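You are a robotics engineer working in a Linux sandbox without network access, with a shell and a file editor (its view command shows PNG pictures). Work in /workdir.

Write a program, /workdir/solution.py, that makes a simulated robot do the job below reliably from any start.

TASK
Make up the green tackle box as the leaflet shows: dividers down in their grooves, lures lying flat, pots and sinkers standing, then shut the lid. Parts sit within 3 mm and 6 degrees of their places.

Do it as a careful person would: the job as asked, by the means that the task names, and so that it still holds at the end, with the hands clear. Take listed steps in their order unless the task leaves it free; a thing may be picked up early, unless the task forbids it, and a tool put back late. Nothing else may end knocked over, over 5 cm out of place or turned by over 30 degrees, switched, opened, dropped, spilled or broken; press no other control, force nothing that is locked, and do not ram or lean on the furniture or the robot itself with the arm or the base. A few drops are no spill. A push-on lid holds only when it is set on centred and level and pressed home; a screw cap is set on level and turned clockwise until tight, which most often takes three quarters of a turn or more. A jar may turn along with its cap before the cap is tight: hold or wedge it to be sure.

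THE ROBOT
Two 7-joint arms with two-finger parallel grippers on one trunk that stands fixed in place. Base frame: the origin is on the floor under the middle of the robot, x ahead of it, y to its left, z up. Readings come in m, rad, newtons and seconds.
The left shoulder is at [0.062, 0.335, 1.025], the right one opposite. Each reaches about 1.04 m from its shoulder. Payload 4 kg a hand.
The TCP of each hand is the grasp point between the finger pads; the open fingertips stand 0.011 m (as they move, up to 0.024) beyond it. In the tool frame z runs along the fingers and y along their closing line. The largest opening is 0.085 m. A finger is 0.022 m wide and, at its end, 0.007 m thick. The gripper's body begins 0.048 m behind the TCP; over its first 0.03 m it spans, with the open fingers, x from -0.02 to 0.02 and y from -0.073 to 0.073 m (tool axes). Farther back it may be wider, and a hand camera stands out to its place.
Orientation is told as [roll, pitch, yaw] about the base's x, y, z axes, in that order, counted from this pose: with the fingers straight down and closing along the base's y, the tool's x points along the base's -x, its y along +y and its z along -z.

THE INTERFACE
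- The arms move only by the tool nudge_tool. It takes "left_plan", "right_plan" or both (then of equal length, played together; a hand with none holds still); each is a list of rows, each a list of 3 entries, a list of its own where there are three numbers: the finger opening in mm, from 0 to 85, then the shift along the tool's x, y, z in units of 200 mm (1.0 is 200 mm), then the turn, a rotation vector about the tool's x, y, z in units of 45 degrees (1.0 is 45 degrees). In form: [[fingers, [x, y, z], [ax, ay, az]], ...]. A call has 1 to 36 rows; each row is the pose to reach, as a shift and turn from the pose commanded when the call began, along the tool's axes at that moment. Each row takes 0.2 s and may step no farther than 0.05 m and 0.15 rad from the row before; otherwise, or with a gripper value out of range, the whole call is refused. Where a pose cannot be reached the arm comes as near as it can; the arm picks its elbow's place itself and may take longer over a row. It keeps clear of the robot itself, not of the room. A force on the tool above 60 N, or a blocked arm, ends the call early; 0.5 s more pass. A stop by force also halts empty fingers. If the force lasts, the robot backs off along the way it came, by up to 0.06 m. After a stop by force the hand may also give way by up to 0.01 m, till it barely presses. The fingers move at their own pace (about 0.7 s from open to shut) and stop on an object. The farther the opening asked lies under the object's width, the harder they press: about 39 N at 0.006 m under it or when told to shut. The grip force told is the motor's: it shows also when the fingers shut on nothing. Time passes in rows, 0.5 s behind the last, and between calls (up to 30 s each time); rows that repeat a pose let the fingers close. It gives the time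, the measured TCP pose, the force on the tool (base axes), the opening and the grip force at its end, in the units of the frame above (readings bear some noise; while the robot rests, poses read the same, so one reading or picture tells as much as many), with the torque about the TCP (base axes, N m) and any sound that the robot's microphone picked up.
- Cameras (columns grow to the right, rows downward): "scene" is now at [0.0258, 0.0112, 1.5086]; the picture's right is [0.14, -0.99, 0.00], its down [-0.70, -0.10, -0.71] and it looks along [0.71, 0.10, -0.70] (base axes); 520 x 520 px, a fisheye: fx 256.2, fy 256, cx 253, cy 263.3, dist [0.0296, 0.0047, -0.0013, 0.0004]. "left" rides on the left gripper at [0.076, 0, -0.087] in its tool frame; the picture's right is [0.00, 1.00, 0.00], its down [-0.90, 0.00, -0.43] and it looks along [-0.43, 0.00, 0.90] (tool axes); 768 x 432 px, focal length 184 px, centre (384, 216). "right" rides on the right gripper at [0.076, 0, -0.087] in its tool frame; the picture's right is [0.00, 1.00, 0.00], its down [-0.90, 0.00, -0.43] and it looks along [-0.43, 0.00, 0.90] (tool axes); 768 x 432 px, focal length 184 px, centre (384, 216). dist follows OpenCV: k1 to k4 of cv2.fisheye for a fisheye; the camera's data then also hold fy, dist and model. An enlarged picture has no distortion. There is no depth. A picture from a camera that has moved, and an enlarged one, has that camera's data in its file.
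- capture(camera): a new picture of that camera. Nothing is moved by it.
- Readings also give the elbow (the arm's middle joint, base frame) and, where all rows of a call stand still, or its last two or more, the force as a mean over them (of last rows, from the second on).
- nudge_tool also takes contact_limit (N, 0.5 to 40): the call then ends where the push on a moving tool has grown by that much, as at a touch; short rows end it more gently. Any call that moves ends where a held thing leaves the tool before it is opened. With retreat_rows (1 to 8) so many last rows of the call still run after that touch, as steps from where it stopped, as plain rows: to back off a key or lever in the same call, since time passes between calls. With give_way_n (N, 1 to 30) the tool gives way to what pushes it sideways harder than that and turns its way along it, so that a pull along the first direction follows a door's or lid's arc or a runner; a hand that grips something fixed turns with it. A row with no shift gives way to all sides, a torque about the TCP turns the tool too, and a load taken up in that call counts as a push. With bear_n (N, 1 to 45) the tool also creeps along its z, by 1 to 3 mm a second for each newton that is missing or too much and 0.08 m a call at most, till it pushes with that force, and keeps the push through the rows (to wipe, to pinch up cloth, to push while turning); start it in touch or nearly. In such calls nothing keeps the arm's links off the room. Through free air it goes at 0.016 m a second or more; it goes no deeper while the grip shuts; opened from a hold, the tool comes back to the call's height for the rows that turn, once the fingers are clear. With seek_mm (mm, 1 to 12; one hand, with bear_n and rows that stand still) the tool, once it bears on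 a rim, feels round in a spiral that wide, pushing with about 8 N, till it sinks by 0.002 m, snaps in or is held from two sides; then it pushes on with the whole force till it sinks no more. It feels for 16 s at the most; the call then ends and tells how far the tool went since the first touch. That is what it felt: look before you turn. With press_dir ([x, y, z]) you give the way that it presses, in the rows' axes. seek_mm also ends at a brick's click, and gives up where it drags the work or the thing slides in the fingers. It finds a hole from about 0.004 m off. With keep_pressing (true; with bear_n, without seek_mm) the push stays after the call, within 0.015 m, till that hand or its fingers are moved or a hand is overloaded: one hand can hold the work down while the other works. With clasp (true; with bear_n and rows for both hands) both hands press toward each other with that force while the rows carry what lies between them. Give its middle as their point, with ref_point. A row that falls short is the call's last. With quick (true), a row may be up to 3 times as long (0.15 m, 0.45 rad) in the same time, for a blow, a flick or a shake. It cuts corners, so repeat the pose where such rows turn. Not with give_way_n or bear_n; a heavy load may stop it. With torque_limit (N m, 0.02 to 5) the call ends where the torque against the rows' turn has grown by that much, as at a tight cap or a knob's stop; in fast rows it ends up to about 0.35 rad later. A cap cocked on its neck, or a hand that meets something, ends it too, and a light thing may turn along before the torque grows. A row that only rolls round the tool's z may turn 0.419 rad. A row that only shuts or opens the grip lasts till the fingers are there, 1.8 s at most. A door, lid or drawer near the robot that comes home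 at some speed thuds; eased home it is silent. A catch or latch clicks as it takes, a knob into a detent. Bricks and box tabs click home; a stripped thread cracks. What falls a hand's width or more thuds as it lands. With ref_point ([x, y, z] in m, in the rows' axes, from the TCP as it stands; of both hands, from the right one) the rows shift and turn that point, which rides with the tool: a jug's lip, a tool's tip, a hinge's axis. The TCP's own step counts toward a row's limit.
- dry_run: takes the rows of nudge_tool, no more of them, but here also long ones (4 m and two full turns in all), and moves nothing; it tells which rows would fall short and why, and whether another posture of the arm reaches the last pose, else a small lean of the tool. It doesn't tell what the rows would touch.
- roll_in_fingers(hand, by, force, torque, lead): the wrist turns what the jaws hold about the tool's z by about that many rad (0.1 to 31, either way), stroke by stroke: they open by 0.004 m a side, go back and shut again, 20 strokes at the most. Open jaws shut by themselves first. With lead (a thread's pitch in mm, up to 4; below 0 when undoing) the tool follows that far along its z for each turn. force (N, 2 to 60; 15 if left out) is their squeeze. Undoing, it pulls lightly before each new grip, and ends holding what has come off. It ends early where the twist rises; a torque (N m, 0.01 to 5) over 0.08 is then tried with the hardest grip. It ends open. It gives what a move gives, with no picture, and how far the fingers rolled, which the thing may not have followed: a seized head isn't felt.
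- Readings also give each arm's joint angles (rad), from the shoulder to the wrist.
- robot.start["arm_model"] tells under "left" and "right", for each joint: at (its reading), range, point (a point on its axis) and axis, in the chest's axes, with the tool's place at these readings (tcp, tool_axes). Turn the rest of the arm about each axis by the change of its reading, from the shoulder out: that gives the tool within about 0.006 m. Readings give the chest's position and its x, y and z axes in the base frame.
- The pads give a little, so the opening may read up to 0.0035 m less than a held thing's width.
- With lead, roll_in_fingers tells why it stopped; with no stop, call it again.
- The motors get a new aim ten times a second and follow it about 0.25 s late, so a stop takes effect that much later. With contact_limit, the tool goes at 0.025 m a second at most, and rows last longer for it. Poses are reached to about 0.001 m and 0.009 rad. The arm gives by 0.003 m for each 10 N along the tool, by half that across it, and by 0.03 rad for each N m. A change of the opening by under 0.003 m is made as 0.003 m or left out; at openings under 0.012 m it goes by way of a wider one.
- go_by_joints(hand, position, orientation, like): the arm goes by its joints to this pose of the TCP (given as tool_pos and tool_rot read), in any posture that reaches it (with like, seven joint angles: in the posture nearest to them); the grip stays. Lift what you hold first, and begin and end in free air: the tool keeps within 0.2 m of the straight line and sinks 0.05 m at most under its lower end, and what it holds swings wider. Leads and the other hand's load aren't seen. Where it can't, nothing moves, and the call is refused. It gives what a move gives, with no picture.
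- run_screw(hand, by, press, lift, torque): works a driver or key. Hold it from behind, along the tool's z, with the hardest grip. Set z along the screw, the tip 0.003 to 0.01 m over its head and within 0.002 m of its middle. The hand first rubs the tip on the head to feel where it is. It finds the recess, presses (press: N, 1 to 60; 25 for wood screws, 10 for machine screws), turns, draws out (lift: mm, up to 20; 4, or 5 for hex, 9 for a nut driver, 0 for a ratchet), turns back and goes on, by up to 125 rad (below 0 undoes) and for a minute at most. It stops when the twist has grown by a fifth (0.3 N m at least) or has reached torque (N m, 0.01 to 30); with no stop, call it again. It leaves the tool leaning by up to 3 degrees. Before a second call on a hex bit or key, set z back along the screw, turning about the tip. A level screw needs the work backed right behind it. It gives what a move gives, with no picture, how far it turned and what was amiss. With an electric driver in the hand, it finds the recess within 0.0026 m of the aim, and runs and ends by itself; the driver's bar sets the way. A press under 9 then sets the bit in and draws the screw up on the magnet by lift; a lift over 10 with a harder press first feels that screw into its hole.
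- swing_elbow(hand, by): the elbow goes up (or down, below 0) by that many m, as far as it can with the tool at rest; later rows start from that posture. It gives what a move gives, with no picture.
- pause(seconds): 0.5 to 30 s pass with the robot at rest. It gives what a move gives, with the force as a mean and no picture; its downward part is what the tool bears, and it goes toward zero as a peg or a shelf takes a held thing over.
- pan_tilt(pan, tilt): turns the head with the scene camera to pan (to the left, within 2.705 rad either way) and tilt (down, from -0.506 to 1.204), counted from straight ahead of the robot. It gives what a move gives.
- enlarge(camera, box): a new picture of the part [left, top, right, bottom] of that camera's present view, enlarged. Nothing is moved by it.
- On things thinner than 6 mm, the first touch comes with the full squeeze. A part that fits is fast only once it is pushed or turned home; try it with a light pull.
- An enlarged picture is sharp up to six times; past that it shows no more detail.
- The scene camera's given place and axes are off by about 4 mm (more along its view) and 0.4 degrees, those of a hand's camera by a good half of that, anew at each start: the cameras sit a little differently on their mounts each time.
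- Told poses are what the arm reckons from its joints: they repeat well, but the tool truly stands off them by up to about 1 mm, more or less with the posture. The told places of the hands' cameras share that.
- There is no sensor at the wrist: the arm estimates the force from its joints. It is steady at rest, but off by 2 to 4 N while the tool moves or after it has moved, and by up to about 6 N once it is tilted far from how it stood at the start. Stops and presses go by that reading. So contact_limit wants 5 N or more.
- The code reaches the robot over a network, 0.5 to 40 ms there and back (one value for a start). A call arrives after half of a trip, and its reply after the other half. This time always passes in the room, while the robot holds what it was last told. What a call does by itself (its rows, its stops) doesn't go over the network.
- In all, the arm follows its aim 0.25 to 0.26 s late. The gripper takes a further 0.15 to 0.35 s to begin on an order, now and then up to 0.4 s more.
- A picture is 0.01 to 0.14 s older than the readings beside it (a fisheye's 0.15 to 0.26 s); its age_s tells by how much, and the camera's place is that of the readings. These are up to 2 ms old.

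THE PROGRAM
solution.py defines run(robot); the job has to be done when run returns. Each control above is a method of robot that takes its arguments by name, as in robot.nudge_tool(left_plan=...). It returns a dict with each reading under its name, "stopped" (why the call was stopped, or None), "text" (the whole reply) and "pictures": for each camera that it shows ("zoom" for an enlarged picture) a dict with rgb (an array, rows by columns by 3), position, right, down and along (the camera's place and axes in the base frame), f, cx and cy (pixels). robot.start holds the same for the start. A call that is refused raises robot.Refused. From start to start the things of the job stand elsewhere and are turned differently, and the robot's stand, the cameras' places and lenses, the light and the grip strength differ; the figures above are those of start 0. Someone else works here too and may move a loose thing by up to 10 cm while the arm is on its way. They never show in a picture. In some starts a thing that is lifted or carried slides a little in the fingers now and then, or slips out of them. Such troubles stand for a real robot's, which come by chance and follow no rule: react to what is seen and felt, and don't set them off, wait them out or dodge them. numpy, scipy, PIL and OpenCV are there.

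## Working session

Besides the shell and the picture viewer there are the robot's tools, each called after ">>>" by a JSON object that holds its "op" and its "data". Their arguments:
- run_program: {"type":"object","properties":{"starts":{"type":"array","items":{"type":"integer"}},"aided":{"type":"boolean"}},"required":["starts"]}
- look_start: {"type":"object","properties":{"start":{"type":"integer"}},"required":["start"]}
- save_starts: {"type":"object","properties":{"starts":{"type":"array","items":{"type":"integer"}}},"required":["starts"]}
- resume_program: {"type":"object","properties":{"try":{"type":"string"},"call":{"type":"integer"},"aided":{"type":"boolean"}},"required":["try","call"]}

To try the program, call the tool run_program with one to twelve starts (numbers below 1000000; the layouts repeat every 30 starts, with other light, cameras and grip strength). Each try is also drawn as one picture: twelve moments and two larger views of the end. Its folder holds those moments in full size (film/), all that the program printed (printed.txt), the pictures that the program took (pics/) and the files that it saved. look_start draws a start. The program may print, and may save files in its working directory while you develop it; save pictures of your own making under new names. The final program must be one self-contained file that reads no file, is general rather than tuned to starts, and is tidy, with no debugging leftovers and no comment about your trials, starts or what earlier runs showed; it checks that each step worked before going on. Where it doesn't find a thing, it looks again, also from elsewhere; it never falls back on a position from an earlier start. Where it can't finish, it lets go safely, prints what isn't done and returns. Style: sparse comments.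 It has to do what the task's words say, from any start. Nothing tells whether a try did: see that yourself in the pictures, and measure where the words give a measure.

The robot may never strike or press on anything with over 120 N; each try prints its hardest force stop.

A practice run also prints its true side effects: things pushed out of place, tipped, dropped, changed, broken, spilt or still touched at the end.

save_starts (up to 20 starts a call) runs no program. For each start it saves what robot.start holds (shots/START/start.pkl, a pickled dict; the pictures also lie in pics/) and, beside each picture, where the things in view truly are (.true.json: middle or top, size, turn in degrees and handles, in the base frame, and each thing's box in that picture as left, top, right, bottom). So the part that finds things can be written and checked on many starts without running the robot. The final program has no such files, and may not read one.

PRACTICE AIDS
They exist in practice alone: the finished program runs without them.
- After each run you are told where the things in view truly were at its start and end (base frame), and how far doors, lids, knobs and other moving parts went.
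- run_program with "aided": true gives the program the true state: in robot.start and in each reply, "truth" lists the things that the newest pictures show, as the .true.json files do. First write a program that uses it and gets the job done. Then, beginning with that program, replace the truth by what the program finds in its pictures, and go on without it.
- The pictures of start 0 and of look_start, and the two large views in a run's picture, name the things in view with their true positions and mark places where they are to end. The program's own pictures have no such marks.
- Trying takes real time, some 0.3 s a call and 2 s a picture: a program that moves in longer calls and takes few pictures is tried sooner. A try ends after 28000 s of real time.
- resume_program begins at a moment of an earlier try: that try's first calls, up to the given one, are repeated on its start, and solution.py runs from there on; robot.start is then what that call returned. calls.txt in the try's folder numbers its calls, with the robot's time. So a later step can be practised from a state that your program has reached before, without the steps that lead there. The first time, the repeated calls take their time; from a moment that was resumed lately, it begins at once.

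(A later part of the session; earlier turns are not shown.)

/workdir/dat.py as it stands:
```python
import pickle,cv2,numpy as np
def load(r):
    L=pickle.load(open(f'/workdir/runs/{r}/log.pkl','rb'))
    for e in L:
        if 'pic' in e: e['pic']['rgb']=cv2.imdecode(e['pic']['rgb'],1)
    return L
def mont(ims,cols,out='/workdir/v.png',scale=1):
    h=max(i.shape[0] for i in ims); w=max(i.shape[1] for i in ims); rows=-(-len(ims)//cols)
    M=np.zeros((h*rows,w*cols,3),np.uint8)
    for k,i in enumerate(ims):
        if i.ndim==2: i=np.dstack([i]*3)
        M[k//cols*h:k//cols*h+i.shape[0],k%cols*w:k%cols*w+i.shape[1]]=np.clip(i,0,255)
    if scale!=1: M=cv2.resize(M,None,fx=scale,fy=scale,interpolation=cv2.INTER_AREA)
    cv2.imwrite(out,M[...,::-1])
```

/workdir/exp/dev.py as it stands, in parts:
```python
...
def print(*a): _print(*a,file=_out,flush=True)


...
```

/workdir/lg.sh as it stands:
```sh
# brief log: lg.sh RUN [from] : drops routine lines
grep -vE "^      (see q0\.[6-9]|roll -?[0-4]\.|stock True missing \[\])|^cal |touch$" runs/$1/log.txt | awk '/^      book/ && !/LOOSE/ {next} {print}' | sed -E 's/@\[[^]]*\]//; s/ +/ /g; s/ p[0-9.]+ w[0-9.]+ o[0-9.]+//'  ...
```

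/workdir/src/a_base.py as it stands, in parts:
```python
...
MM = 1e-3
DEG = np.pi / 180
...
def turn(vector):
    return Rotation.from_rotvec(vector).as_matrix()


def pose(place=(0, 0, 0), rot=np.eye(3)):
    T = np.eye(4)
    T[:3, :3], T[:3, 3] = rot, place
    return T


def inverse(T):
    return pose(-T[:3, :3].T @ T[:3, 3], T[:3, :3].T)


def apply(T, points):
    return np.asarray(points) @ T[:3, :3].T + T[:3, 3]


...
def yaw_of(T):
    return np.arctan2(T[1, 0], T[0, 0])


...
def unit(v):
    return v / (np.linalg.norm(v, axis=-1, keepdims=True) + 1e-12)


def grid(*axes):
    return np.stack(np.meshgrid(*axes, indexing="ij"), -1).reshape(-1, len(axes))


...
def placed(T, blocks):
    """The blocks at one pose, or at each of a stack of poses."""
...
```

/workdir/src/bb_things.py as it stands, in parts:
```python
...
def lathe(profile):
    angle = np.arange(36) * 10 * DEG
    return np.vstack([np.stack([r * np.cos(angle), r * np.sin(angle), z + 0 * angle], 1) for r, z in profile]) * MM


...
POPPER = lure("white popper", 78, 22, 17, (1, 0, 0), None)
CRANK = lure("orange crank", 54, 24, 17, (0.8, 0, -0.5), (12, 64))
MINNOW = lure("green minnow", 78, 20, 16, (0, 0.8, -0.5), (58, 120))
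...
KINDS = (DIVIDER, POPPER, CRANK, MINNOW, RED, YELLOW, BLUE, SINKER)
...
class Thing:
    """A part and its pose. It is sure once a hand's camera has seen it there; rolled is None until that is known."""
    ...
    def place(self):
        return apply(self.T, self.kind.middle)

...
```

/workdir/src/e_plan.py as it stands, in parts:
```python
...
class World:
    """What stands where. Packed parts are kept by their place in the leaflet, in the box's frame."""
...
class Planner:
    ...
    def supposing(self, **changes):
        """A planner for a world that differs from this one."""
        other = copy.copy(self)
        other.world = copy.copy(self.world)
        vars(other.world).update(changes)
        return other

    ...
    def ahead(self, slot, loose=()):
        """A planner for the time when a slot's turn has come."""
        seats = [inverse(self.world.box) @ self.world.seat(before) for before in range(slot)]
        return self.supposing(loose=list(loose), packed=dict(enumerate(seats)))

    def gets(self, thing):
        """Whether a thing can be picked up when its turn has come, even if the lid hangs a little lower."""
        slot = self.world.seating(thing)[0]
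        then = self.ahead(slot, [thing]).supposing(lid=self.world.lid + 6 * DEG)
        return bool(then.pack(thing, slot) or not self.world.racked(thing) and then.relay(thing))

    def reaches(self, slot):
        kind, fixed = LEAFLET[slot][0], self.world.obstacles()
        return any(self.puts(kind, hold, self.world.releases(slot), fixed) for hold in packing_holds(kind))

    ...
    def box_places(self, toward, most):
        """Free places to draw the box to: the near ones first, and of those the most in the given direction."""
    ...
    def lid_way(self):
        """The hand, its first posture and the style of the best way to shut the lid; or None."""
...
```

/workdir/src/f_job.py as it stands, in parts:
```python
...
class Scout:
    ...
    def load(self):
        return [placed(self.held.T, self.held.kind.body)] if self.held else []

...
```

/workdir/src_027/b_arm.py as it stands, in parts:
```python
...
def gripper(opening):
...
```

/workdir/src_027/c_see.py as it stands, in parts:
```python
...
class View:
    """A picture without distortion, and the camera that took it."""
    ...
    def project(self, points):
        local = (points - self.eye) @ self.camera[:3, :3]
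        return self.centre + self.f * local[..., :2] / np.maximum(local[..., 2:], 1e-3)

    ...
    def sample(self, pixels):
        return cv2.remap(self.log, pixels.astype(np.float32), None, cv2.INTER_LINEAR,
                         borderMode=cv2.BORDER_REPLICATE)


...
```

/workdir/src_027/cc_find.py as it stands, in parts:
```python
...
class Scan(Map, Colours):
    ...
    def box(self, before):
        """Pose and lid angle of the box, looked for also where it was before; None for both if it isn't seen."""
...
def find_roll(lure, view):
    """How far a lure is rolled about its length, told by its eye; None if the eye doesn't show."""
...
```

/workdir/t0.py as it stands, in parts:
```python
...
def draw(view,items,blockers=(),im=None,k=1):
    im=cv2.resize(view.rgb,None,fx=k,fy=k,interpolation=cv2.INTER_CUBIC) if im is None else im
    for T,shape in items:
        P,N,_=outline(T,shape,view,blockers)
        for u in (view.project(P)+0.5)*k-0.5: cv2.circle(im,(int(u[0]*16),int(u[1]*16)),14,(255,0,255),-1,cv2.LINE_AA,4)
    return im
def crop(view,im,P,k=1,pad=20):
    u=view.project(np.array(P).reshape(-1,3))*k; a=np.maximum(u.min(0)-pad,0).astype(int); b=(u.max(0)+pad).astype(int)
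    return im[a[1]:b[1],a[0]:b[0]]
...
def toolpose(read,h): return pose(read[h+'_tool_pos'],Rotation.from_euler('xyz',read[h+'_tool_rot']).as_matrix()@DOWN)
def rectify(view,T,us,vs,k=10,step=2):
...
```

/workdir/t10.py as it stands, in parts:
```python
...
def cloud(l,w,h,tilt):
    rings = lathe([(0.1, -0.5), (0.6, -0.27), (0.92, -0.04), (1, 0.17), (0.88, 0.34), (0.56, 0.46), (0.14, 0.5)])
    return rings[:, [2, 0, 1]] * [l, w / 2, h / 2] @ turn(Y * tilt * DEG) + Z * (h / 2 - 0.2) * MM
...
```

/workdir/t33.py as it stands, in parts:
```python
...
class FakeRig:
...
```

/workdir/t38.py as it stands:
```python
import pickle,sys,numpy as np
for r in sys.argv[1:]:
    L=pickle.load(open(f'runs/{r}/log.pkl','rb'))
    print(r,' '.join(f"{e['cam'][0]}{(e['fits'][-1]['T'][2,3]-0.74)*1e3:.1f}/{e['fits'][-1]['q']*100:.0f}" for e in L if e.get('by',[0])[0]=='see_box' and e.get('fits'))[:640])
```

View /workdir/v.png

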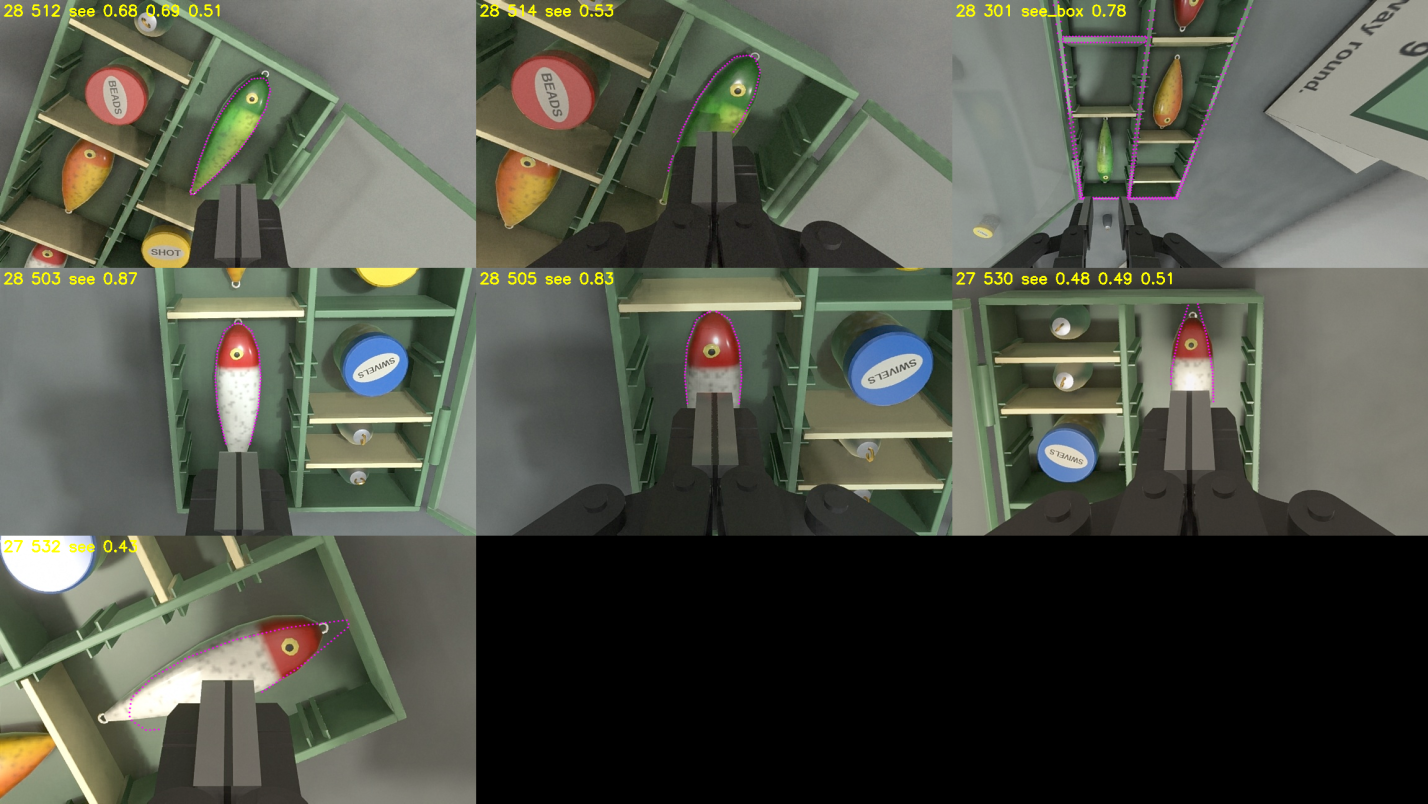

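```bash
cd /workdir; for s in 8 21; do echo "== $s"; grep -vE "^cal |touch$" runs/030_start$s/log.txt | awk '/^      see/ {t=$NF; next} /^      roll/ {printf "%s/%s ", $2, t; next} /^      book/ && !/LOOSE/ {next} /take|put|stock/ {next} {print}' | sed -E 's/@\[[^]]*\]//; s/ +/ /g' | cut -c1-230; done; cat > t43.py <<'EOF'
from t0 import *
ims=[]
for spec in sys.argv[1:]:
  r,n=spec.split(':')
  for e in load(r):
    if 'pic' in e and str(e['n']) in n.split(','):
        f=max(e['fits'],key=lambda f:f['q']); k=[k for k in KINDS if k.name==f['shape'][0]][0]
        v=View(e['pic'],f['camera'],placed(toolpose(e['read'],e['cam']),gripper(e['read'][e['cam']+'_width']*1e3)))
        im=draw(v,[(f['T'],k.shape)],f['blockers'],cv2.resize((255*(v.rgb/255.)**0.6).astype(np.uint8),None,fx=2,fy=2,interpolation=cv2.INTER_CUBIC),2)
        ims.append(crop(v,im,apply(f['T'],k.cloud),2,40))
mont(ims,4)
EOF
python t43.py 030_start28:512,514,520,300
```

```text
== 8
[11 14s] survey
[20 18s] confirm yellow shot pot
 locate yellow shot pot [ -54. -421. 13.] t0 q0.80 err [-1. 1. 0.] t0 5.3s
[30 46s] confirm sinker tilt101
 locate sinker -
[40 71s] survey
[48 80s] confirm sinker
 locate sinker [-149. -221. 11.] t0 q0.67 err [ 0. -0. -2.] t0 1.7s
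[59 106s] inspect
 locate green minnow [ 82. 159. 8.] t0 q0.63 err [-0. -0. -0.] t3 1.7s
 locate green minnow [ 83. 159. 8.] t0 q0.71 err [ 0. 0. -0.] t3 1.1s
[77 147s] prepare
-7.3/t3 0.5/t3 -0.4/t3 -1.1/t3 [529 726s] check
[529 726s] inspect
 book 7 [-0. 3.6 -0. ] -0.8 q0.84 LOOSE
 book 8 [ 1.7 -4.4 -0. ] -0.6 q0.77 LOOSE
[538 746s] clear white popper box[ 72. -26. 12.]
[538 746s] flatten white popper box[ 72. -26. 12.]
-28.0/t25 -15.1/t2 -28.0/t11 -28.0/t11 5.5/t13 -4.0/t8 -2.6/t9 -28.0/t25 -6.9/t5 -3.0/t8 -9.5/t3 [579 790s] clear green minnow box[-70. 25. 12.]
[579 790s] flatten green minnow box[-70. 25. 12.]
-28.0/t25 -23.4/t10 -24.5/t11 -26.4/t11 0.2/t8 0.9/t8 -2.0/t5 -3.6/t3 [615 832s] check
[615 832s] inspect
[625 859s] flatten orange crank box[-12. -28. 12.]
-3.7/t3 book 6 [-3.4 0.8 -0. ] -1.2 q0.65 LOOSE
[634 877s] flatten white popper box[ 71. -30. 12.]
-8.8/t3 [643 893s] flatten green minnow box[-72. 29. 12.]
-6.9/t3 [652 910s] clear orange crank box[-15. -29. 12.]
[652 910s] shove orange crank box[-15. -29. 12.] left p3.6 w17.663058233381342 o21.163058233381342 lean0
-10.2/t3 [673 931s] check
[673 931s] inspect
[682 954s] flatten white popper box[ 73. -30. 12.]
-8.8/t3 [690 969s] flatten green minnow box[-71. 28. 12.]
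-7.3/t3 [699 982s] flatten orange crank box[-12. -29. 12.]
-8.5/t3 [707 996s] lower_lid left 
[719 1014s] latch
[728 1032s] withdraw
The tackle box is made up and shut.
END divid 0,1,z19,t0 | divid 1,1,z19,t0 | divid 1,-0,z19,t0 | divid 0,-1,z19,t0 | divid 0,0,z19,t0 | divid 1,-1,z19,t0 | minno 1,-1,z12,t3,y0 | poppe 1,-0,z12,t3,y-1 | crank 2,0,z12,t3,y-1 | shot 0,-0,z17,t0 | swive -0,-0,z17,t0 |
== 21
[11 14s] survey
[20 18s] prepare
[49 65s] inspect
1.6/t3 Looking again: the white popper isn't where it was
[229 306s] survey
-28.0/t25 [259 349s] flatten white popper
-28.0/t25 -10.7/t11 -10.7/t11 -10.8/t11 -28.0/t25 book 7 [ 1.3 -2. 0. ] 0.3 q0.72 LOOSE
[303 402s] flatten white popper box[ 73. -31. 12.]
-28.0/t25 -2.9/t2 -2.0/t3 -1.6/t3 -1.3/t3 [383 498s] stopped in row 3 (right hand): the held thing left the tool
Looking again: stopped in row 3 (right hand): the held thing left the tool; the commanded pose is now the measured one
[384 498s] survey
 [433 564s] heard: thud | stopped (right hand): the held thing left the tool
Looking again: stopped (right hand): the held thing left the tool; the commanded pose is now the measured one
[434 565s] survey
[441 568s] inspect
 locate red bead pot [-27. 147. 16.] t99 q0.50 err [-1. 2. 2.] t90 4.2s
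 locate red bead pot [-28. 148. 15.] t90 q0.56 err [0. 1. 0.] t90 6.3s
 book 8 [-0.8 2.9 0. ] 0.2 q0.75 LOOSE
[462 624s] clear green minnow box[-73. 32. 12.]
[462 624s] flatten green minnow box[-73. 32. 12.]
-28.0/t25 -14.3/t1 -8.3/t4 -6.8/t3 [661 934s] check
[661 934s] inspect
[670 957s] flatten orange crank box[-11. -31. 12.]
-7.7/t3 [679 978s] flatten white popper box[ 72. -28. 12.]
-7.2/t3 book 7 [-0.7 2.2 -0. ] 0.7 q0.78 LOOSE
[688 993s] flatten green minnow box[-71. 29. 12.]
-7.7/t3 [697 1005s] clear white popper box[ 71. -27. 12.]
[697 1005s] shove white popper box[ 71. -27. 12.] right p2.5 w10.239505958441722 o17.239505958441722 lean0
-0.1/t3 [715 1029s] check
[715 1029s] inspect
[725 1056s] flatten orange crank box[-14. -29. 12.]
-8.5/t3 [734 1075s] flatten green minnow box[-72. 29. 12.]
-6.5/t3 [742 1082s] flatten white popper box[ 72. -29. 12.]
-6.9/t3 [751 1098s] lower_lid left 
[763 1116s] latch
[771 1130s] withdraw
The tackle box is made up and shut.
END divid 0,0,z19,t0 | divid 0,-1,z19,t0 | divid 0,-0,z19,t0 | divid -0,0,z19,t0 | divid -0,-1,z19,t0 | divid -0,-0,z19,t0 | minno 1,-1,z12,t3,y-1 | poppe -1,1,z12,t3,y0 | crank 1,-0,z12,t3,y1 | shot -1,-0,z17,t0 | swive 0,1,z17,t
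```

View /workdir/v.png

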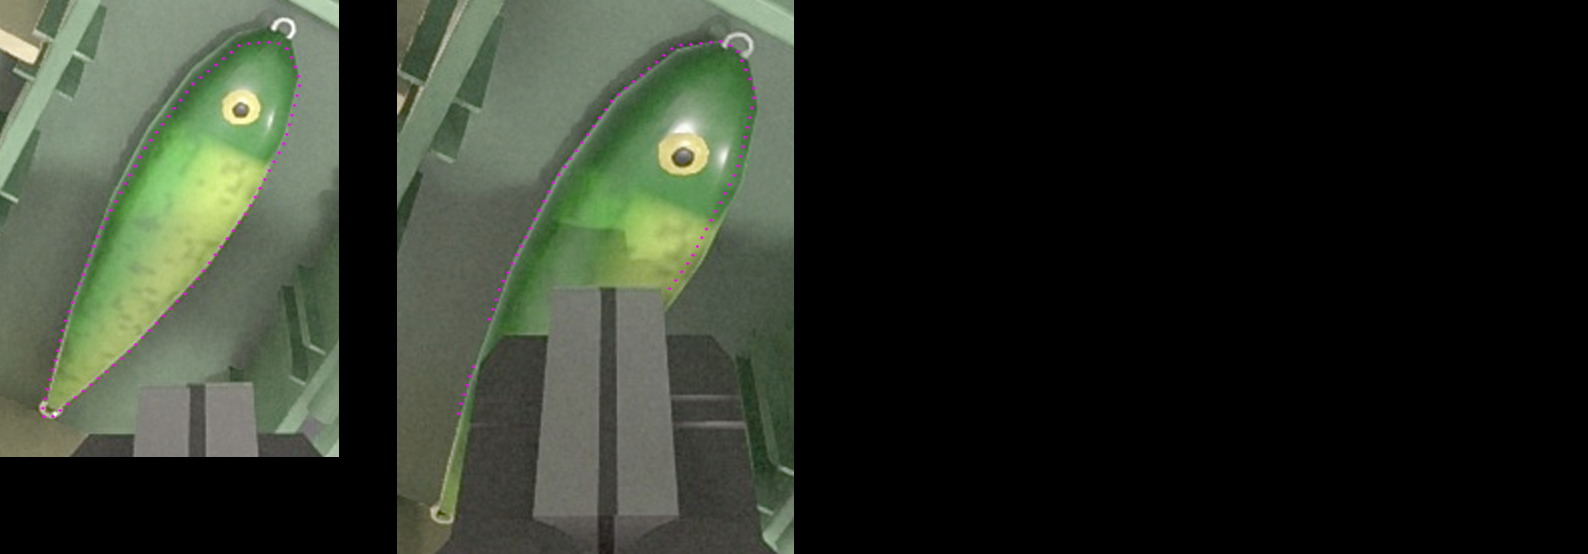

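```bash
cd /workdir; cat > t44.py <<'EOF'
from t0 import *
# collect lure pictures
S=[]
for r in sorted(os.listdir('runs')):
    if r[:3] not in('025','026','027','030') or r in('026_start3',): continue
    for e in pickle.load(open(f'runs/{r}/log.pkl','rb')):
        if 'pic' not in e or not e.get('fits') or not e.get('truth') or e['by'][0]!='see': continue
        f=max(e['fits'],key=lambda f:f['q'])
        if not isinstance(f['shape'][0],str): continue
        k=[k for k in KINDS if k.name==f['shape'][0]][0]
        t=[t for t in e['truth'] if k.name in t['name']]
        if k.form!='lure' or not t or np.linalg.norm(np.array(t[0]['centre'])[:2]-f['T'][:2,3])>0.007: continue
        S.append(dict(run=r,n=e['n'],kind=k.name,pic=e['pic'],camera=f['camera'],T=f['T'],T0=e['fits'][0]['T0'],q=f['q'],blockers=f['blockers'],tool=toolpose(e['read'],e['cam']),w=e['read'][e['cam']+'_width']*1e3,truth=t[0],by=e['by']))
pickle.dump(S,open('lures.pkl','wb'))
print(Counter((s['kind'],s['truth']['tilt'] if s['truth']['tilt'] in(3,11,25) else 'o',s['T'][2,3]>0.742,s['w']<5) for s in S))
EOF
python t44.py; cat > t45.py <<'EOF'
from t0 import *
S=pickle.load(open('lures.pkl','rb'))
def vw(s):
    p=dict(s['pic']); p['rgb']=cv2.imdecode(p['rgb'],1); return View(p,s['camera'],placed(s['tool'],gripper(s['w'])))
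if __name__=='__main__':
  ims=[]
  for name in ('green minnow','white popper','orange crank'):
    C=[s for s in S if s['kind']==name and s['truth']['tilt']==3 and s['T'][2,3]<0.742]
    def lean(s): d=unit(s['camera'][:3,3]-s['T'][:3,3]); return abs(d@s['T'][:3,1])+0.3*abs(d@s['T'][:3,0])
    C=sorted(C,key=lean)
    for s in C[:2]:
        v=vw(s); k=[k for k in KINDS if k.name==name][0]
        im=rectify(v,s['T']@pose(Z*k.middle[2]),(-46,46),(-15,15),8,2)
        P=k.cloud[np.abs(k.cloud[:,2]-k.middle[2])<1e-4]/MM
        for p in P: cv2.circle(im,(int((p[0]+46)*8),int((p[1]+15)*8)),3,(255,0,255),-1)
        ims.append(im); print(name,s['run'],s['n'],(apply(inverse(s['T']),s['camera'][:3,3])/MM).round())
  mont(ims,2)
EOF
python t45.py
```

```text
Counter({('green minnow', 'o', np.True_, True): 105, ('orange crank', 3, np.False_, False): 47, ('white popper', 3, np.False_, False): 43, ('green minnow', 3, np.False_, False): 36, ('green minnow', 3, np.True_, True): 33, ('green minnow', 25, np.True_, True): 29, ('green minnow', 11, np.True_, True): 29, ('white popper', 25, np.True_, True): 27, ('white popper', 3, np.True_, True): 23, ('orange crank', 3, np.True_, True): 22, ('white popper', 25, np.True_, False): 16, ('orange crank', 3, np.True_, False): 15, ('white popper', 3, np.True_, False): 14, ('green minnow', 3, np.True_, False): 12, ('green minnow', 25, np.True_, False): 9, ('green minnow', 'o', np.False_, True): 9, ('white popper', 'o', np.True_, True): 8, ('green minnow', 11, np.False_, True): 6, ('white popper', 25, np.False_, True): 6, ('green minnow', 25, np.False_, True): 5, ('white popper', 25, np.False_, False): 4, ('white popper', 'o', np.False_, True): 4, ('white popper', 11, np.False_, True): 4, ('green minnow', 3, np.False_, True): 3, ('white popper',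 3, np.False_, True): 3, ('orange crank', 'o', np.True_, True): 3, ('white popper', 'o', np.True_, False): 2, ('white popper', 11, np.False_, False): 2, ('white popper', 'o', np.False_, False): 2, ('green minnow', 11, np.True_, False): 2, ('white popper', 11, np.True_, True): 2, ('green minnow', 25, np.False_, False): 1})
green minnow 030_start8 345 [ 18.   0. 214.]
green minnow 030_start8 316 [ 17.  -1. 213.]
white popper 030_start28 243 [ 18.   2. 210.]
white popper 026_start7 286 [-41.   1. 181.]
orange crank 027_start14 233 [-75.   0. 189.]
orange crank 030_start24 281 [-68.   2. 183.]
```

View /workdir/v.png

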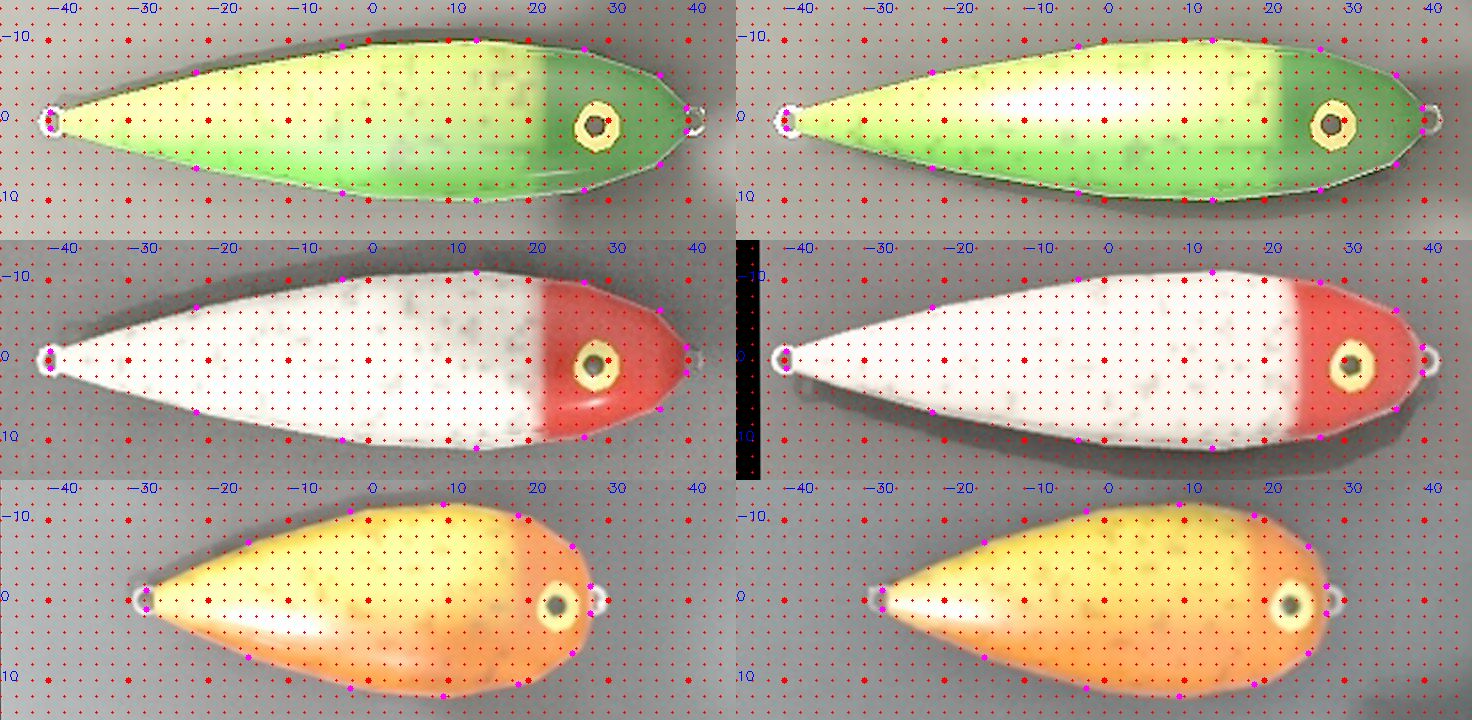

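```bash
cd /workdir; python t38.py 030_start28 030_start8 030_start21 | cut -c1-900; python - <<'EOF'
import pickle,numpy as np
S=pickle.load(open('/workdir/lures.pkl','rb'))
for r in ('030_start28','030_start8','030_start21','030_start27'):
    print(r,[(s['n'],round(float(s['T'][2,3]-.744)*1e3,1),round(float(np.degrees(np.arccos(min(1,s['T'][2,2])))),1)) for s in S if s['run']==r and s['T'][2,3]>0.742][:40:3])
EOF
```

```text
030_start28 l-1.6/78 l-0.8/77 l-1.9/78 l-0.9/79 l-0.9/79 l-1.7/79 l-0.8/79 l-0.8/79 l-1.5/79 l-1.5/77 l-1.6/75 l-1.1/77 l-1.9/79 l-1.4/79 l-2.2/80 l-1.0/79 l-1.0/78 l-1.6/79 l-0.9/79 l-0.4/78 l-1.1/79 r0.0/78 r0.1/69 r-0.3/78 l-1.2/78 l-1.2/77 l-1.8/78 r-0.6/78 r0.2/77 r-0.3/78 l-1.1/81 l-1.4/79 l-1.7/80 r-0.5/78 r-0.3/76 r-1.1/79 r0.2/82 r0.1/78 r-0.4/81 r-1.1/57 r-0.2/62 r0.0/59 l-0.1/83 l-0.9/78 l-1.1/83 l-0.9/81 l-0.9/80 r-0.7/78 r0.1/77 r0.3/63 r-0.1/77 l-1.3/81 l-1.4/80 l-1.5/80 l-1.4/81 l-1.5/74 l-2.1/81 l-0.9/81 l-1.2/81 r-1.3/78 l-1.4/81 l-1.2/81 r-1.2/79 r0.1/69 r-0.2/53 r-0.3/69 r0.2/80 r-0.0/75 r0.2/79 l-1.2/81 l-0.5/81 r-0.7/78 l-1
030_start8 l-0.4/79 l-0.5/79 l-0.4/79 l-0.2/79 l-0.3/80 l-0.4/79 l-0.2/79 l-0.1/80 l-0.2/79 l-0.7/79 l-0.8/78 l-0.5/78 l-0.6/79 l-0.3/79 l-0.4/80 l-0.6/79 l-0.3/79 l-0.2/80 l-0.5/79 l-0.1/78 l-0.1/80 l-0.6/69 l-0.6/61 l-0.4/75 r-0.2/77 r-0.0/74 r0.0/77 r-0.3/76 r0.1/75 r-0.3/77 r0.1/78 r0.2/72 r0.4/79 r-0.2/76 r-0.0/75 r-0.2/76 r0.3/78 r0.4/78 r0.1/79 l-0.1/57 l-0.9/67 l-1.2/57 l-1.3/82 l-0.9/75 l-1.0/83 r0.3/78 l-0.6/77 r-0.1/78 l-0.5/80 l-0.5/78 l-0.4/80 l-0.4/79 r-0.2/78 r0.1/78 l-0.3/84
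030_start21 l-0.9/78 l-0.8/76 l-1.1/78 l-0.5/78 l-0.6/76 l-0.6/78 l-0.8/77 l-0.9/76 l-0.7/78 l-1.1/78 l-0.4/77 l-1.6/78 l-1.1/79 l-0.5/78 l-0.8/79 l-0.7/79 l-0.8/77 l-0.7/79 l-0.7/81 l-1.0/75 l-0.9/81 l-0.8/80 l-0.6/81 l-0.5/80 r-0.2/75 r0.6/67 r-0.3/73 r0.2/74 r0.4/72 r-0.7/74 r-0.6/74 r0.2/72 r0.1/73 r-0.9/73 r-0.5/70 r-1.1/74 r0.8/74 r0.7/73 r0.8/73 r1.2/54 r0.3/77 r1.4/56 r1.5/79 r0.2/73 r0.4/80 r-0.1/73 l-1.0/81 r0.5/74 r0.2/75 r0.1/74 r0.6/76 r-0.1/73 r0.5/75 l-1.0/81 l-1.1/80
030_start28 [(212, -1.1, 0.0), (495, -0.2, 0.0), (505, -0.9, 0.0), (519, -0.9, 0.0), (530, -0.9, 0.0), (540, -0.9, 0.0), (550, -0.9, 0.0), (557, -0.9, 0.0), (567, -0.9, 0.0), (576, -0.9, 0.0), (605, -0.1, 0.0), (626, -1.3, 0.0), (636, -1.4, 0.0), (677, -0.1, 0.0)]
030_start8 [(285, -0.1, 0.0), (541, -0.2, 0.0), (551, -0.2, 0.0), (562, -0.2, 0.0), (572, -0.2, 0.0), (583, -0.2, 0.0), (596, -0.2, 0.0), (608, -0.2, 0.0), (629, -0.5, 0.0), (640, 0.3, 0.0), (659, -0.5, 0.0), (687, -0.2, 0.0), (702, -0.2, 0.0)]
030_start21 [(222, -0.9, 0.0), (308, -0.5, 0.0), (318, -0.5, 0.0), (468, -0.5, 0.0), (478, -0.5, 0.0), (683, -0.1, 0.0), (694, -1.0, 0.0), (729, -0.6, 0.0), (739, -0.1, 0.0)]
030_start27 [(247, -0.4, 0.0), (521, -0.5, 0.0)]
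```

```bash
cd /workdir; cat > t46.py <<'EOF'
from t45 import *
R=[]
for s in S:
    if s['truth']['tilt'] not in(3,11,25): continue
    k=[k for k in KINDS if k.name==s['kind']][0]; v=vw(s); th=Thing(k,s['T']); r=find_roll(th,v)
    c=apply(inverse(s['T']),v.eye); c[0]-=0.028
    R.append((s['kind'][:3],s['truth']['tilt'],s['w']<5,c[2]<0.16,np.nan if r is None else r/DEG,np.arctan2(c[1],c[2])/DEG,np.arctan2(c[0],c[2])/DEG,s['run'][2:3]+s['run'][9:],s['n'],s['T'][2,3]>0.742))
for key in sorted({r[:4] for r in R}):
    C=[r for r in R if r[:4]==key]; a=np.array([r[4] for r in C])
    print(*key,len(C),np.nanquantile(a,[0,.1,.5,.9,1]).round(0),np.isnan(a).sum())
for r in R:
    if r[1]==3 and abs(r[4])>5: print(r[0],int(r[2]),int(r[3]),'%.0f lat%.0f lon%.0f'%r[4:7],*r[7:9],end=' | ')
EOF
python t46.py
```

```text
gre 3 False False 29 [-1. -1.  0.  2.  2.] 0
gre 3 False True 19 [-1. -0.  1.  2.  2.] 0
gre 3 True False 9 [-6. -6. -5. -3.  1.] 0
gre 3 True True 27 [-8. -7.  2. 11. 12.] 0
gre 11 False False 1 [-19. -19. -19. -19. -19.] 0
gre 11 False True 1 [-16. -16. -16. -16. -16.] 0
gre 11 True False 1 [-21. -21. -21. -21. -21.] 0
gre 11 True True 34 [-41. -24. -13. -12. -10.] 0
gre 25 False False 6 [-52. -49. -43. -36. -33.] 0
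gre 25 False True 4 [-44. -42. -32. -30. -29.] 1
gre 25 True False 6 [-55. -53. -43. -35. -34.] 0
gre 25 True True 28 [-57. -39. -38. -35. -35.] 4
ora 3 False False 39 [-10.  -3.   0.   1.   2.] 0
ora 3 False True 23 [-1. -1.  1.  5. 11.] 0
ora 3 True False 12 [-11.  -9.   1.   2.   2.] 0
ora 3 True True 10 [-8. -8.  0.  1.  2.] 0
whi 3 False False 37 [-1. -0.  1.  1.  2.] 0
whi 3 False True 20 [-2. -1.  1.  2.  3.] 0
whi 3 True False 9 [-5. -5. -0. -0.  0.] 0
whi 3 True True 17 [-9. -9. -6.  0.  0.] 0
whi 11 False False 1 [-18. -18. -18. -18. -18.] 0
whi 11 False True 1 [-19. -19. -19. -19. -19.] 0
whi 11 True True 6 [-29. -29. -11.  -2.   6.] 0
whi 25 False False 17 [-44. -43. -36. -33. -27.] 0
whi 25 False True 3 [-43. -41. -33. -29. -28.] 0
whi 25 True False 25 [-64. -53. -37. -35. -31.] 1
whi 25 True True 8 [-56. -56. -43. -32. -29.] 3
ora 0 0 -7 lat0 lon15 622 251 | ora 0 0 -6 lat1 lon-29 71 215 | gre 1 1 -6 lat11 lon14 71 843 | whi 1 1 -7 lat-18 lon20 71 1443 | whi 1 1 -6 lat-18 lon20 71 1445 | ora 0 1 11 lat-31 lon-61 74 298 | ora 0 1 11 lat-46 lon-68 74 300 | ora 0 1 6 lat-20 lon-50 74 323 | ora 1 0 -6 lat-0 lon-28 74 435 | whi 1 1 -9 lat-19 lon20 010 292 | whi 1 1 -7 lat-15 lon19 010 295 | gre 1 1 -7 lat-14 lon19 021 478 | ora 1 0 -9 lat-11 lon14 021 674 | ora 1 1 -8 lat-15 lon20 021 676 | whi 1 1 -7 lat-14 lon19 021 685 | gre 1 0 -6 lat-11 lon14 021 692 | gre 1 1 -8 lat-15 lon18 021 694 | ora 1 0 -11 lat-11 lon13 021 729 | ora 1 1 -8 lat-15 lon19 021 731 | gre 1 0 -5 lat-11 lon14 021 737 | gre 1 1 -7 lat-15 lon18 021 739 | whi 1 1 -7 lat-14 lon19 021 748 | gre 1 0 -6 lat11 lon15 028 512 | gre 1 1 11 lat14 lon19 028 514 | gre 1 1 11 lat15 lon19 028 579 | gre 1 1 11 lat14 lon19 028 694 | gre 1 1 12 lat15 lon19 028 727 | gre 1 1 11 lat15 lon19 028 870 | gre 1 0 -6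 lat11 lon14 028 902 | gre 1 1 11 lat14 lon18 028 904 | gre 1 1 10 lat14 lon19 028 1148 | gre 1 1 11 lat15 lon21 028 1205 | gre 1 1 11 lat14 lon18 028 1210 | gre 1 1 11 lat16 lon19 028 1222 | ora 0 0 -7 lat-0 lon14 08 285 | whi 1 1 -9 lat-15 lon19 08 577 | whi 1 1 -9 lat-15 lon19 08 640 | gre 1 1 -7 lat-15 lon20 08 649 | ora 0 0 -10 lat0 lon8 08 673 | whi 1 1 -9 lat-15 lon19 08 687 | gre 1 1 -7 lat-15 lon20 08 696 | ora 1 0 -6 lat0 lon17 08 702 | ora 1 1 -8 lat1 lon24 08 704 | 
```

```bash
cd /workdir; cat > t47.py <<'EOF'
from t45 import *
ims=[]
for spec in sys.argv[1:]:
    r,n=spec.split(':'); s=[s for s in S if s['run']==r and s['n']==int(n)][0]
    k=[k for k in KINDS if k.name==s['kind']][0]; v=vw(s); z=2 if v.f<800 else 1.5
    im=draw(v,[(s['T'],k.shape)],s['blockers'],cv2.resize((255*(v.rgb/255.)**0.7).astype(np.uint8),None,fx=z,fy=z,interpolation=cv2.INTER_CUBIC),z)
    eye=lathe([(2.05,0)])+[0.355*np.ptp(k.cloud[:,0]),0.7*MM,0.41*k.height]+k.middle
    for u in (v.project(apply(s['T'],eye))+0.5)*z-0.5: cv2.circle(im,(int(u[0]),int(u[1])),1,(0,0,255),-1)
    ims.append(crop(v,im,apply(s['T'],k.cloud),z,30)[:520]); print(round(v.f),s['q'])
mont(ims,5)
EOF
python t47.py 030_start8:640 030_start21:676 030_start21:729 030_start8:673 030_start21:694
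```

```text
587 0.7919462196428709
702 0.6361153452838678
712 0.617527600551626
891 0.7377007092167117
610 0.5753187787225451
```

View /workdir/v.png

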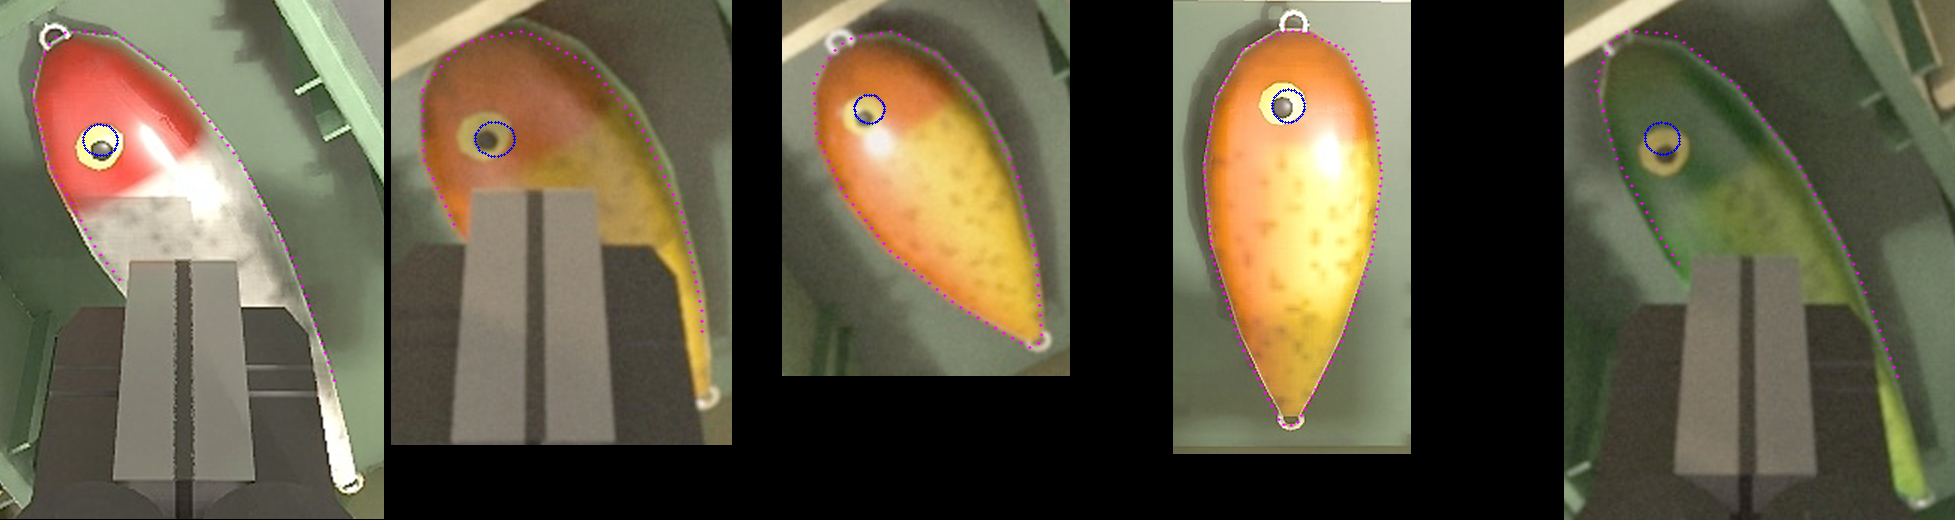

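```bash
cd /workdir; cat > t48.py <<'EOF'
from t45 import *
def roll2(kind,T,view,H,y0):
    rolls=np.arange(-70,70,0.5)*DEG
    eye = lathe([(0.5, 0), (2.05, 0)]) + [0.355 * np.ptp(kind.cloud[:, 0]), y0*MM, H*MM]
    dx=np.arange(-4.5, 4.6, 0.25)
    eyes = eye + np.outer(dx, X)[:, None] * MM
    pixels = view.project(apply(T, eyes @ turn(-np.outer(rolls, X))[:, None] + kind.middle))
    colours = view.sample(pixels.reshape(-1, len(eye), 2)) @ np.float32([0.6, 0.6, -0.2])
    pupil, ring = colours[:, :36], colours[:, 36:]
    sc = (ring.mean(1) - ring.std(1) - pupil.mean(1) - pupil.std(1)).reshape(len(rolls), -1)
    w=np.maximum(sc-0.75*sc.max(),0)*(np.abs(rolls-rolls[sc.max(1).argmax()])<8*DEG)[:,None]
    if sc.max()<0.2: return None
    r=np.average(rolls,weights=w.sum(1)); x=np.average(dx,weights=w.sum(0))
    return r,apply(T,turn(X*r)@(eye[:36].mean(0)+X*x*MM)+kind.middle),sc.max()
if __name__=='__main__':
  for k in (MINNOW,POPPER,CRANK):
    A=[];b=[];M=[]
    for s in S:
        if s['kind']!=k.name or s['truth']['tilt']!=3: continue
        v=vw(s); o=roll2(k,s['T'],v,7.5,0.7)
        if o is None: continue
        Ti=inverse(s['T']); p=(apply(Ti,o[1])-k.middle)/MM; c=(apply(Ti,v.eye)-k.middle)/MM; d=(p-c)/(p-c)[2]
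        M.append((*(p-d*p[2])[:2],*d[:2],s['T'][2,3]>0.742,s['w']<5))
    M=np.array(M,float)
    for name,m in (('table',M[M[:,4]==0]),('box',M[M[:,4]==1])):
        hx=np.polyfit(-m[:,2],m[:,0],1); hy=np.polyfit(-m[:,3],m[:,1],1)
        print(k.name,name,len(m),'x: h,x0',hx.round(2),np.std(np.polyval(hx,-m[:,2])-m[:,0]).round(2),'y: h,y0',hy.round(2),np.std(np.polyval(hy,-m[:,3])-m[:,1]).round(2),'lat sd',m[:,3].std().round(2))
EOF
python t48.py
```

```text
green minnow table 39 x: h,x0 [ 7.37 27.97] 0.24 y: h,y0 [4.21 0.69] 0.14 lat sd 0.06
green minnow box 45 x: h,x0 [ 7.29 27.84] 0.76 y: h,y0 [8.73 0.73] 0.5 lat sd 0.22
white popper table 46 x: h,x0 [ 7.81 27.76] 0.21 y: h,y0 [9.1  0.61] 0.1 lat sd 0.09
white popper box 37 x: h,x0 [ 7.82 27.55] 0.13 y: h,y0 [9.66 0.69] 0.1 lat sd 0.13
orange crank table 46 x: h,x0 [ 7.3 19.3] 0.39 y: h,y0 [5.84 0.68] 0.16 lat sd 0.2
orange crank box 37 x: h,x0 [ 7.08 19.26] 0.55 y: h,y0 [10.31  0.8 ] 0.39 lat sd 0.08
```

```bash
cd /workdir; cat > t49.py <<'EOF'
from t48 import *
ims=[]
for s in S:
    if s['run']=='030_start24' and s['kind']=='white popper':
        v=vw(s); o=roll2(POPPER,s['T'],v,9,0.7); print(s['n'],s['truth']['tilt'],round(o[0]/DEG,1),(apply(inverse(s['T']),v.eye)/MM).round())
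        U=np.arange(-46,46,1/6); V=np.arange(-15,15,1/6)
        P=apply(s['T']@pose(Z*0.012),grid(V,U,[0])[:,[1,0,2]]*MM).reshape(len(V),len(U),3)
        im=cv2.remap(v.rgb,v.project(P).astype(np.float32),None,cv2.INTER_CUBIC); cv2.putText(im,f"{s['n']} t{s['truth']['tilt']}",(0,15),0,0.6,(255,255,0),2); ims.append(im)
mont(ims,3)
for k in (MINNOW,POPPER):
  R=[]
  for s in S:
    if s['kind']!=k.name or s['truth']['tilt'] not in(3,11,25): continue
    v=vw(s); o=roll2(k,s['T'],v,0.54*k.height/MM,0.7); c=apply(inverse(s['T']),v.eye)
    R.append((s['truth']['tilt'],abs(c[1]/c[2])>0.1,s['w']<5,o[0]/DEG if o else np.nan))
  for key in sorted({r[:3] for r in R}):
    a=np.array([r[3] for r in R if r[:3]==key]); print(k.name[:3],*key,len(a),np.nanquantile(a,[0,.1,.5,.9,1]).round(1),np.isnan(a).sum())
EOF
python t49.py
```

```text
309 3 0.8 [-88.   5. 160.]
311 3 2.5 [-87.  -0. 114.]
327 3 0.7 [-88.  -2. 159.]
330 3 1.1 [-62.  -1. 183.]
332 3 0.8 [-61.   0. 138.]
350 172 5.8 [-60.  -7. 184.]
352 172 5.7 [-61.  -1. 138.]
379 172 4.2 [-61.  -0. 183.]
gre 3 False False 48 [-1.1 -0.6  0.4  1.1  1.8] 0
gre 3 False True 3 [-0.1  0.1  0.7  0.8  0.8] 0
gre 3 True True 33 [-7.9 -7.  -1.   4.3  4.7] 0
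gre 11 False False 2 [-14.1 -13.9 -12.7 -11.6 -11.3] 0
gre 11 False True 2 [-15.6 -15.6 -15.5 -15.5 -15.5] 0
gre 11 True True 33 [-19.6 -15.  -13.6 -12.4 -11.3] 0
gre 25 False False 4 [-30.5 -30.4 -29.4 -26.6 -25.8] 0
gre 25 False True 1 [-27.2 -27.2 -27.2 -27.2 -27.2] 0
gre 25 True False 6 [-31.4 -29.5 -26.6 -15.8 -15.2] 1
gre 25 True True 33 [-35.6 -32.5 -31.9 -28.3 -27.6] 0
whi 3 False False 57 [-1.2 -0.3  0.4  1.3  2.5] 0
whi 3 False True 12 [-1.  -0.9 -0.   0.2  0.3] 0
whi 3 True True 14 [-2.6 -2.4 -0.7  0.5  0.6] 0
whi 11 False False 2 [-13.7 -13.7 -13.6 -13.4 -13.4] 0
whi 11 True True 6 [-15.3 -14.8 -12.9  -2.    8.7] 0
whi 25 False False 6 [-30.6 -30.4 -29.9 -24.1 -23.1] 0
whi 25 False True 2 [-30.9 -30.8 -30.3 -29.8 -29.7] 0
whi 25 True False 14 [-30.5 -29.5 -28.7 -16.6 -14.5] 0
whi 25 True True 31 [-32.8 -30.8 -16.6 -16.  -15.5] 0
```

View /workdir/v.png

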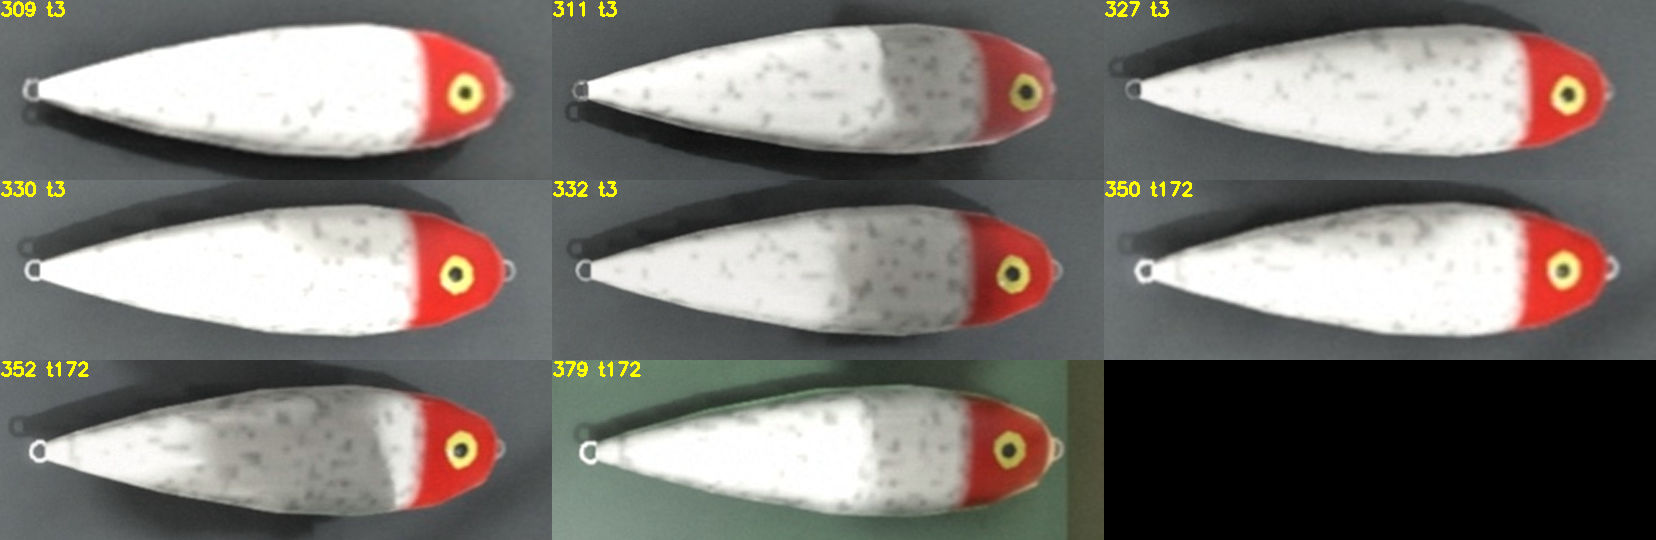

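```bash
cd /workdir; tail -n 12 runs/030_start27/log.txt | cut -c1-150 | head -11; python - <<'EOF'
from t0 import *
L=load('030_start27')
print([(e['n'],[t['now'] for t in e['truth'] if 'now' in t]) for e in L if e.get('truth') and e.get('n',0)>525])
EOF
cat > t50.py <<'EOF'
from t33 import *
def world0(run):
    d=[e for e in pickle.load(open(f'runs/{run}/log.pkl','rb')) if 'world0' in e][0]['world0']; w=World()
    for k in 'front wall box lid rack cards'.split(): setattr(w,k,d[k])
    w.loose=[Thing([k for k in KINDS if k.name==n][0],T) for n,T in d['loose']]; return w
if __name__=='__main__':
    w=world0('030_start24'); P=Planner(FakeRig(),w)
    print(w.front,w.wall,w.box[:2,3],yaw_of(w.box)/DEG,w.lid/DEG,[(c[:2,3].round(2),round(yaw_of(c)/DEG)) for c in w.cards])
    print([(t.kind.name,t.place.round(3)) for t in w.loose if not P.gets(t)],[s for s in range(15) if not P.ahead(s).reaches(s)])
    cov=[t for t in w.loose if not P.gets(t)]
    for T in P.box_places(unit(w.box[:3,3]-cov[0].place),0.046):
        Q=P.supposing(box=T); print((T-w.box)[:2,3].round(3),[Q.gets(t) for t in cov],[s for s in range(15) if not Q.ahead(s).reaches(s)],bool(Q.lid_way()))
EOF
python t50.py; sed -n 108,113p runs/030_start24/calls.txt
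```

```text
      roll 0.3
      book 6 [ 1.3  1.1 -0. ] -0.3 q0.80 
[526 679s] flatten white popper@[0.567 0.151 0.752] box[ 72. -29.  12.]
      see q0.51 [-0.5  8.6] t3
      see q0.43 [2.3 7.7] t3
      roll -28.0
Looking again: the arm falls short
[539 698s] survey
      stock True missing [] lid 0 whi0.43
Stopped: the lid has fallen shut. Not done: white popper, shutting the lid.
[546 703s] withdraw
[(526, []), (530, []), (532, []), (541, []), (542, []), (543, []), (544, []), (545, []), (546, []), (548, [])]
0.3075 0.5050000000000001 [0.46481007 0.06929721] -13.5589880388557 124.47977625887432 [(array([0.72, 0.15]), 5), (array([ 0.74, -0.47]), 0)]
[('divider', array([0.394, 0.192, 0.761])), ('divider', array([0.396, 0.226, 0.761])), ('divider', array([0.397, 0.26 , 0.761]))] [12, 13]
[ 0.022 -0.038] [True, True, True] [12, 13] True
[ 0.    -0.044] [False, False, True] [12, 13] True
[ 0.038 -0.022] [True, True, True] [12, 13] True
[-0.022 -0.038] [False, False, True] [12, 13] True
[0.044 0.   ] [True, True, True] [12, 13] True
108 138.8 s enlarge
109 138.9 s enlarge
110 145.3 s go_by_joints
111 147.1 s go_by_joints
112 150.3 s go_by_joints
113 151.6 s go_by_joints
```

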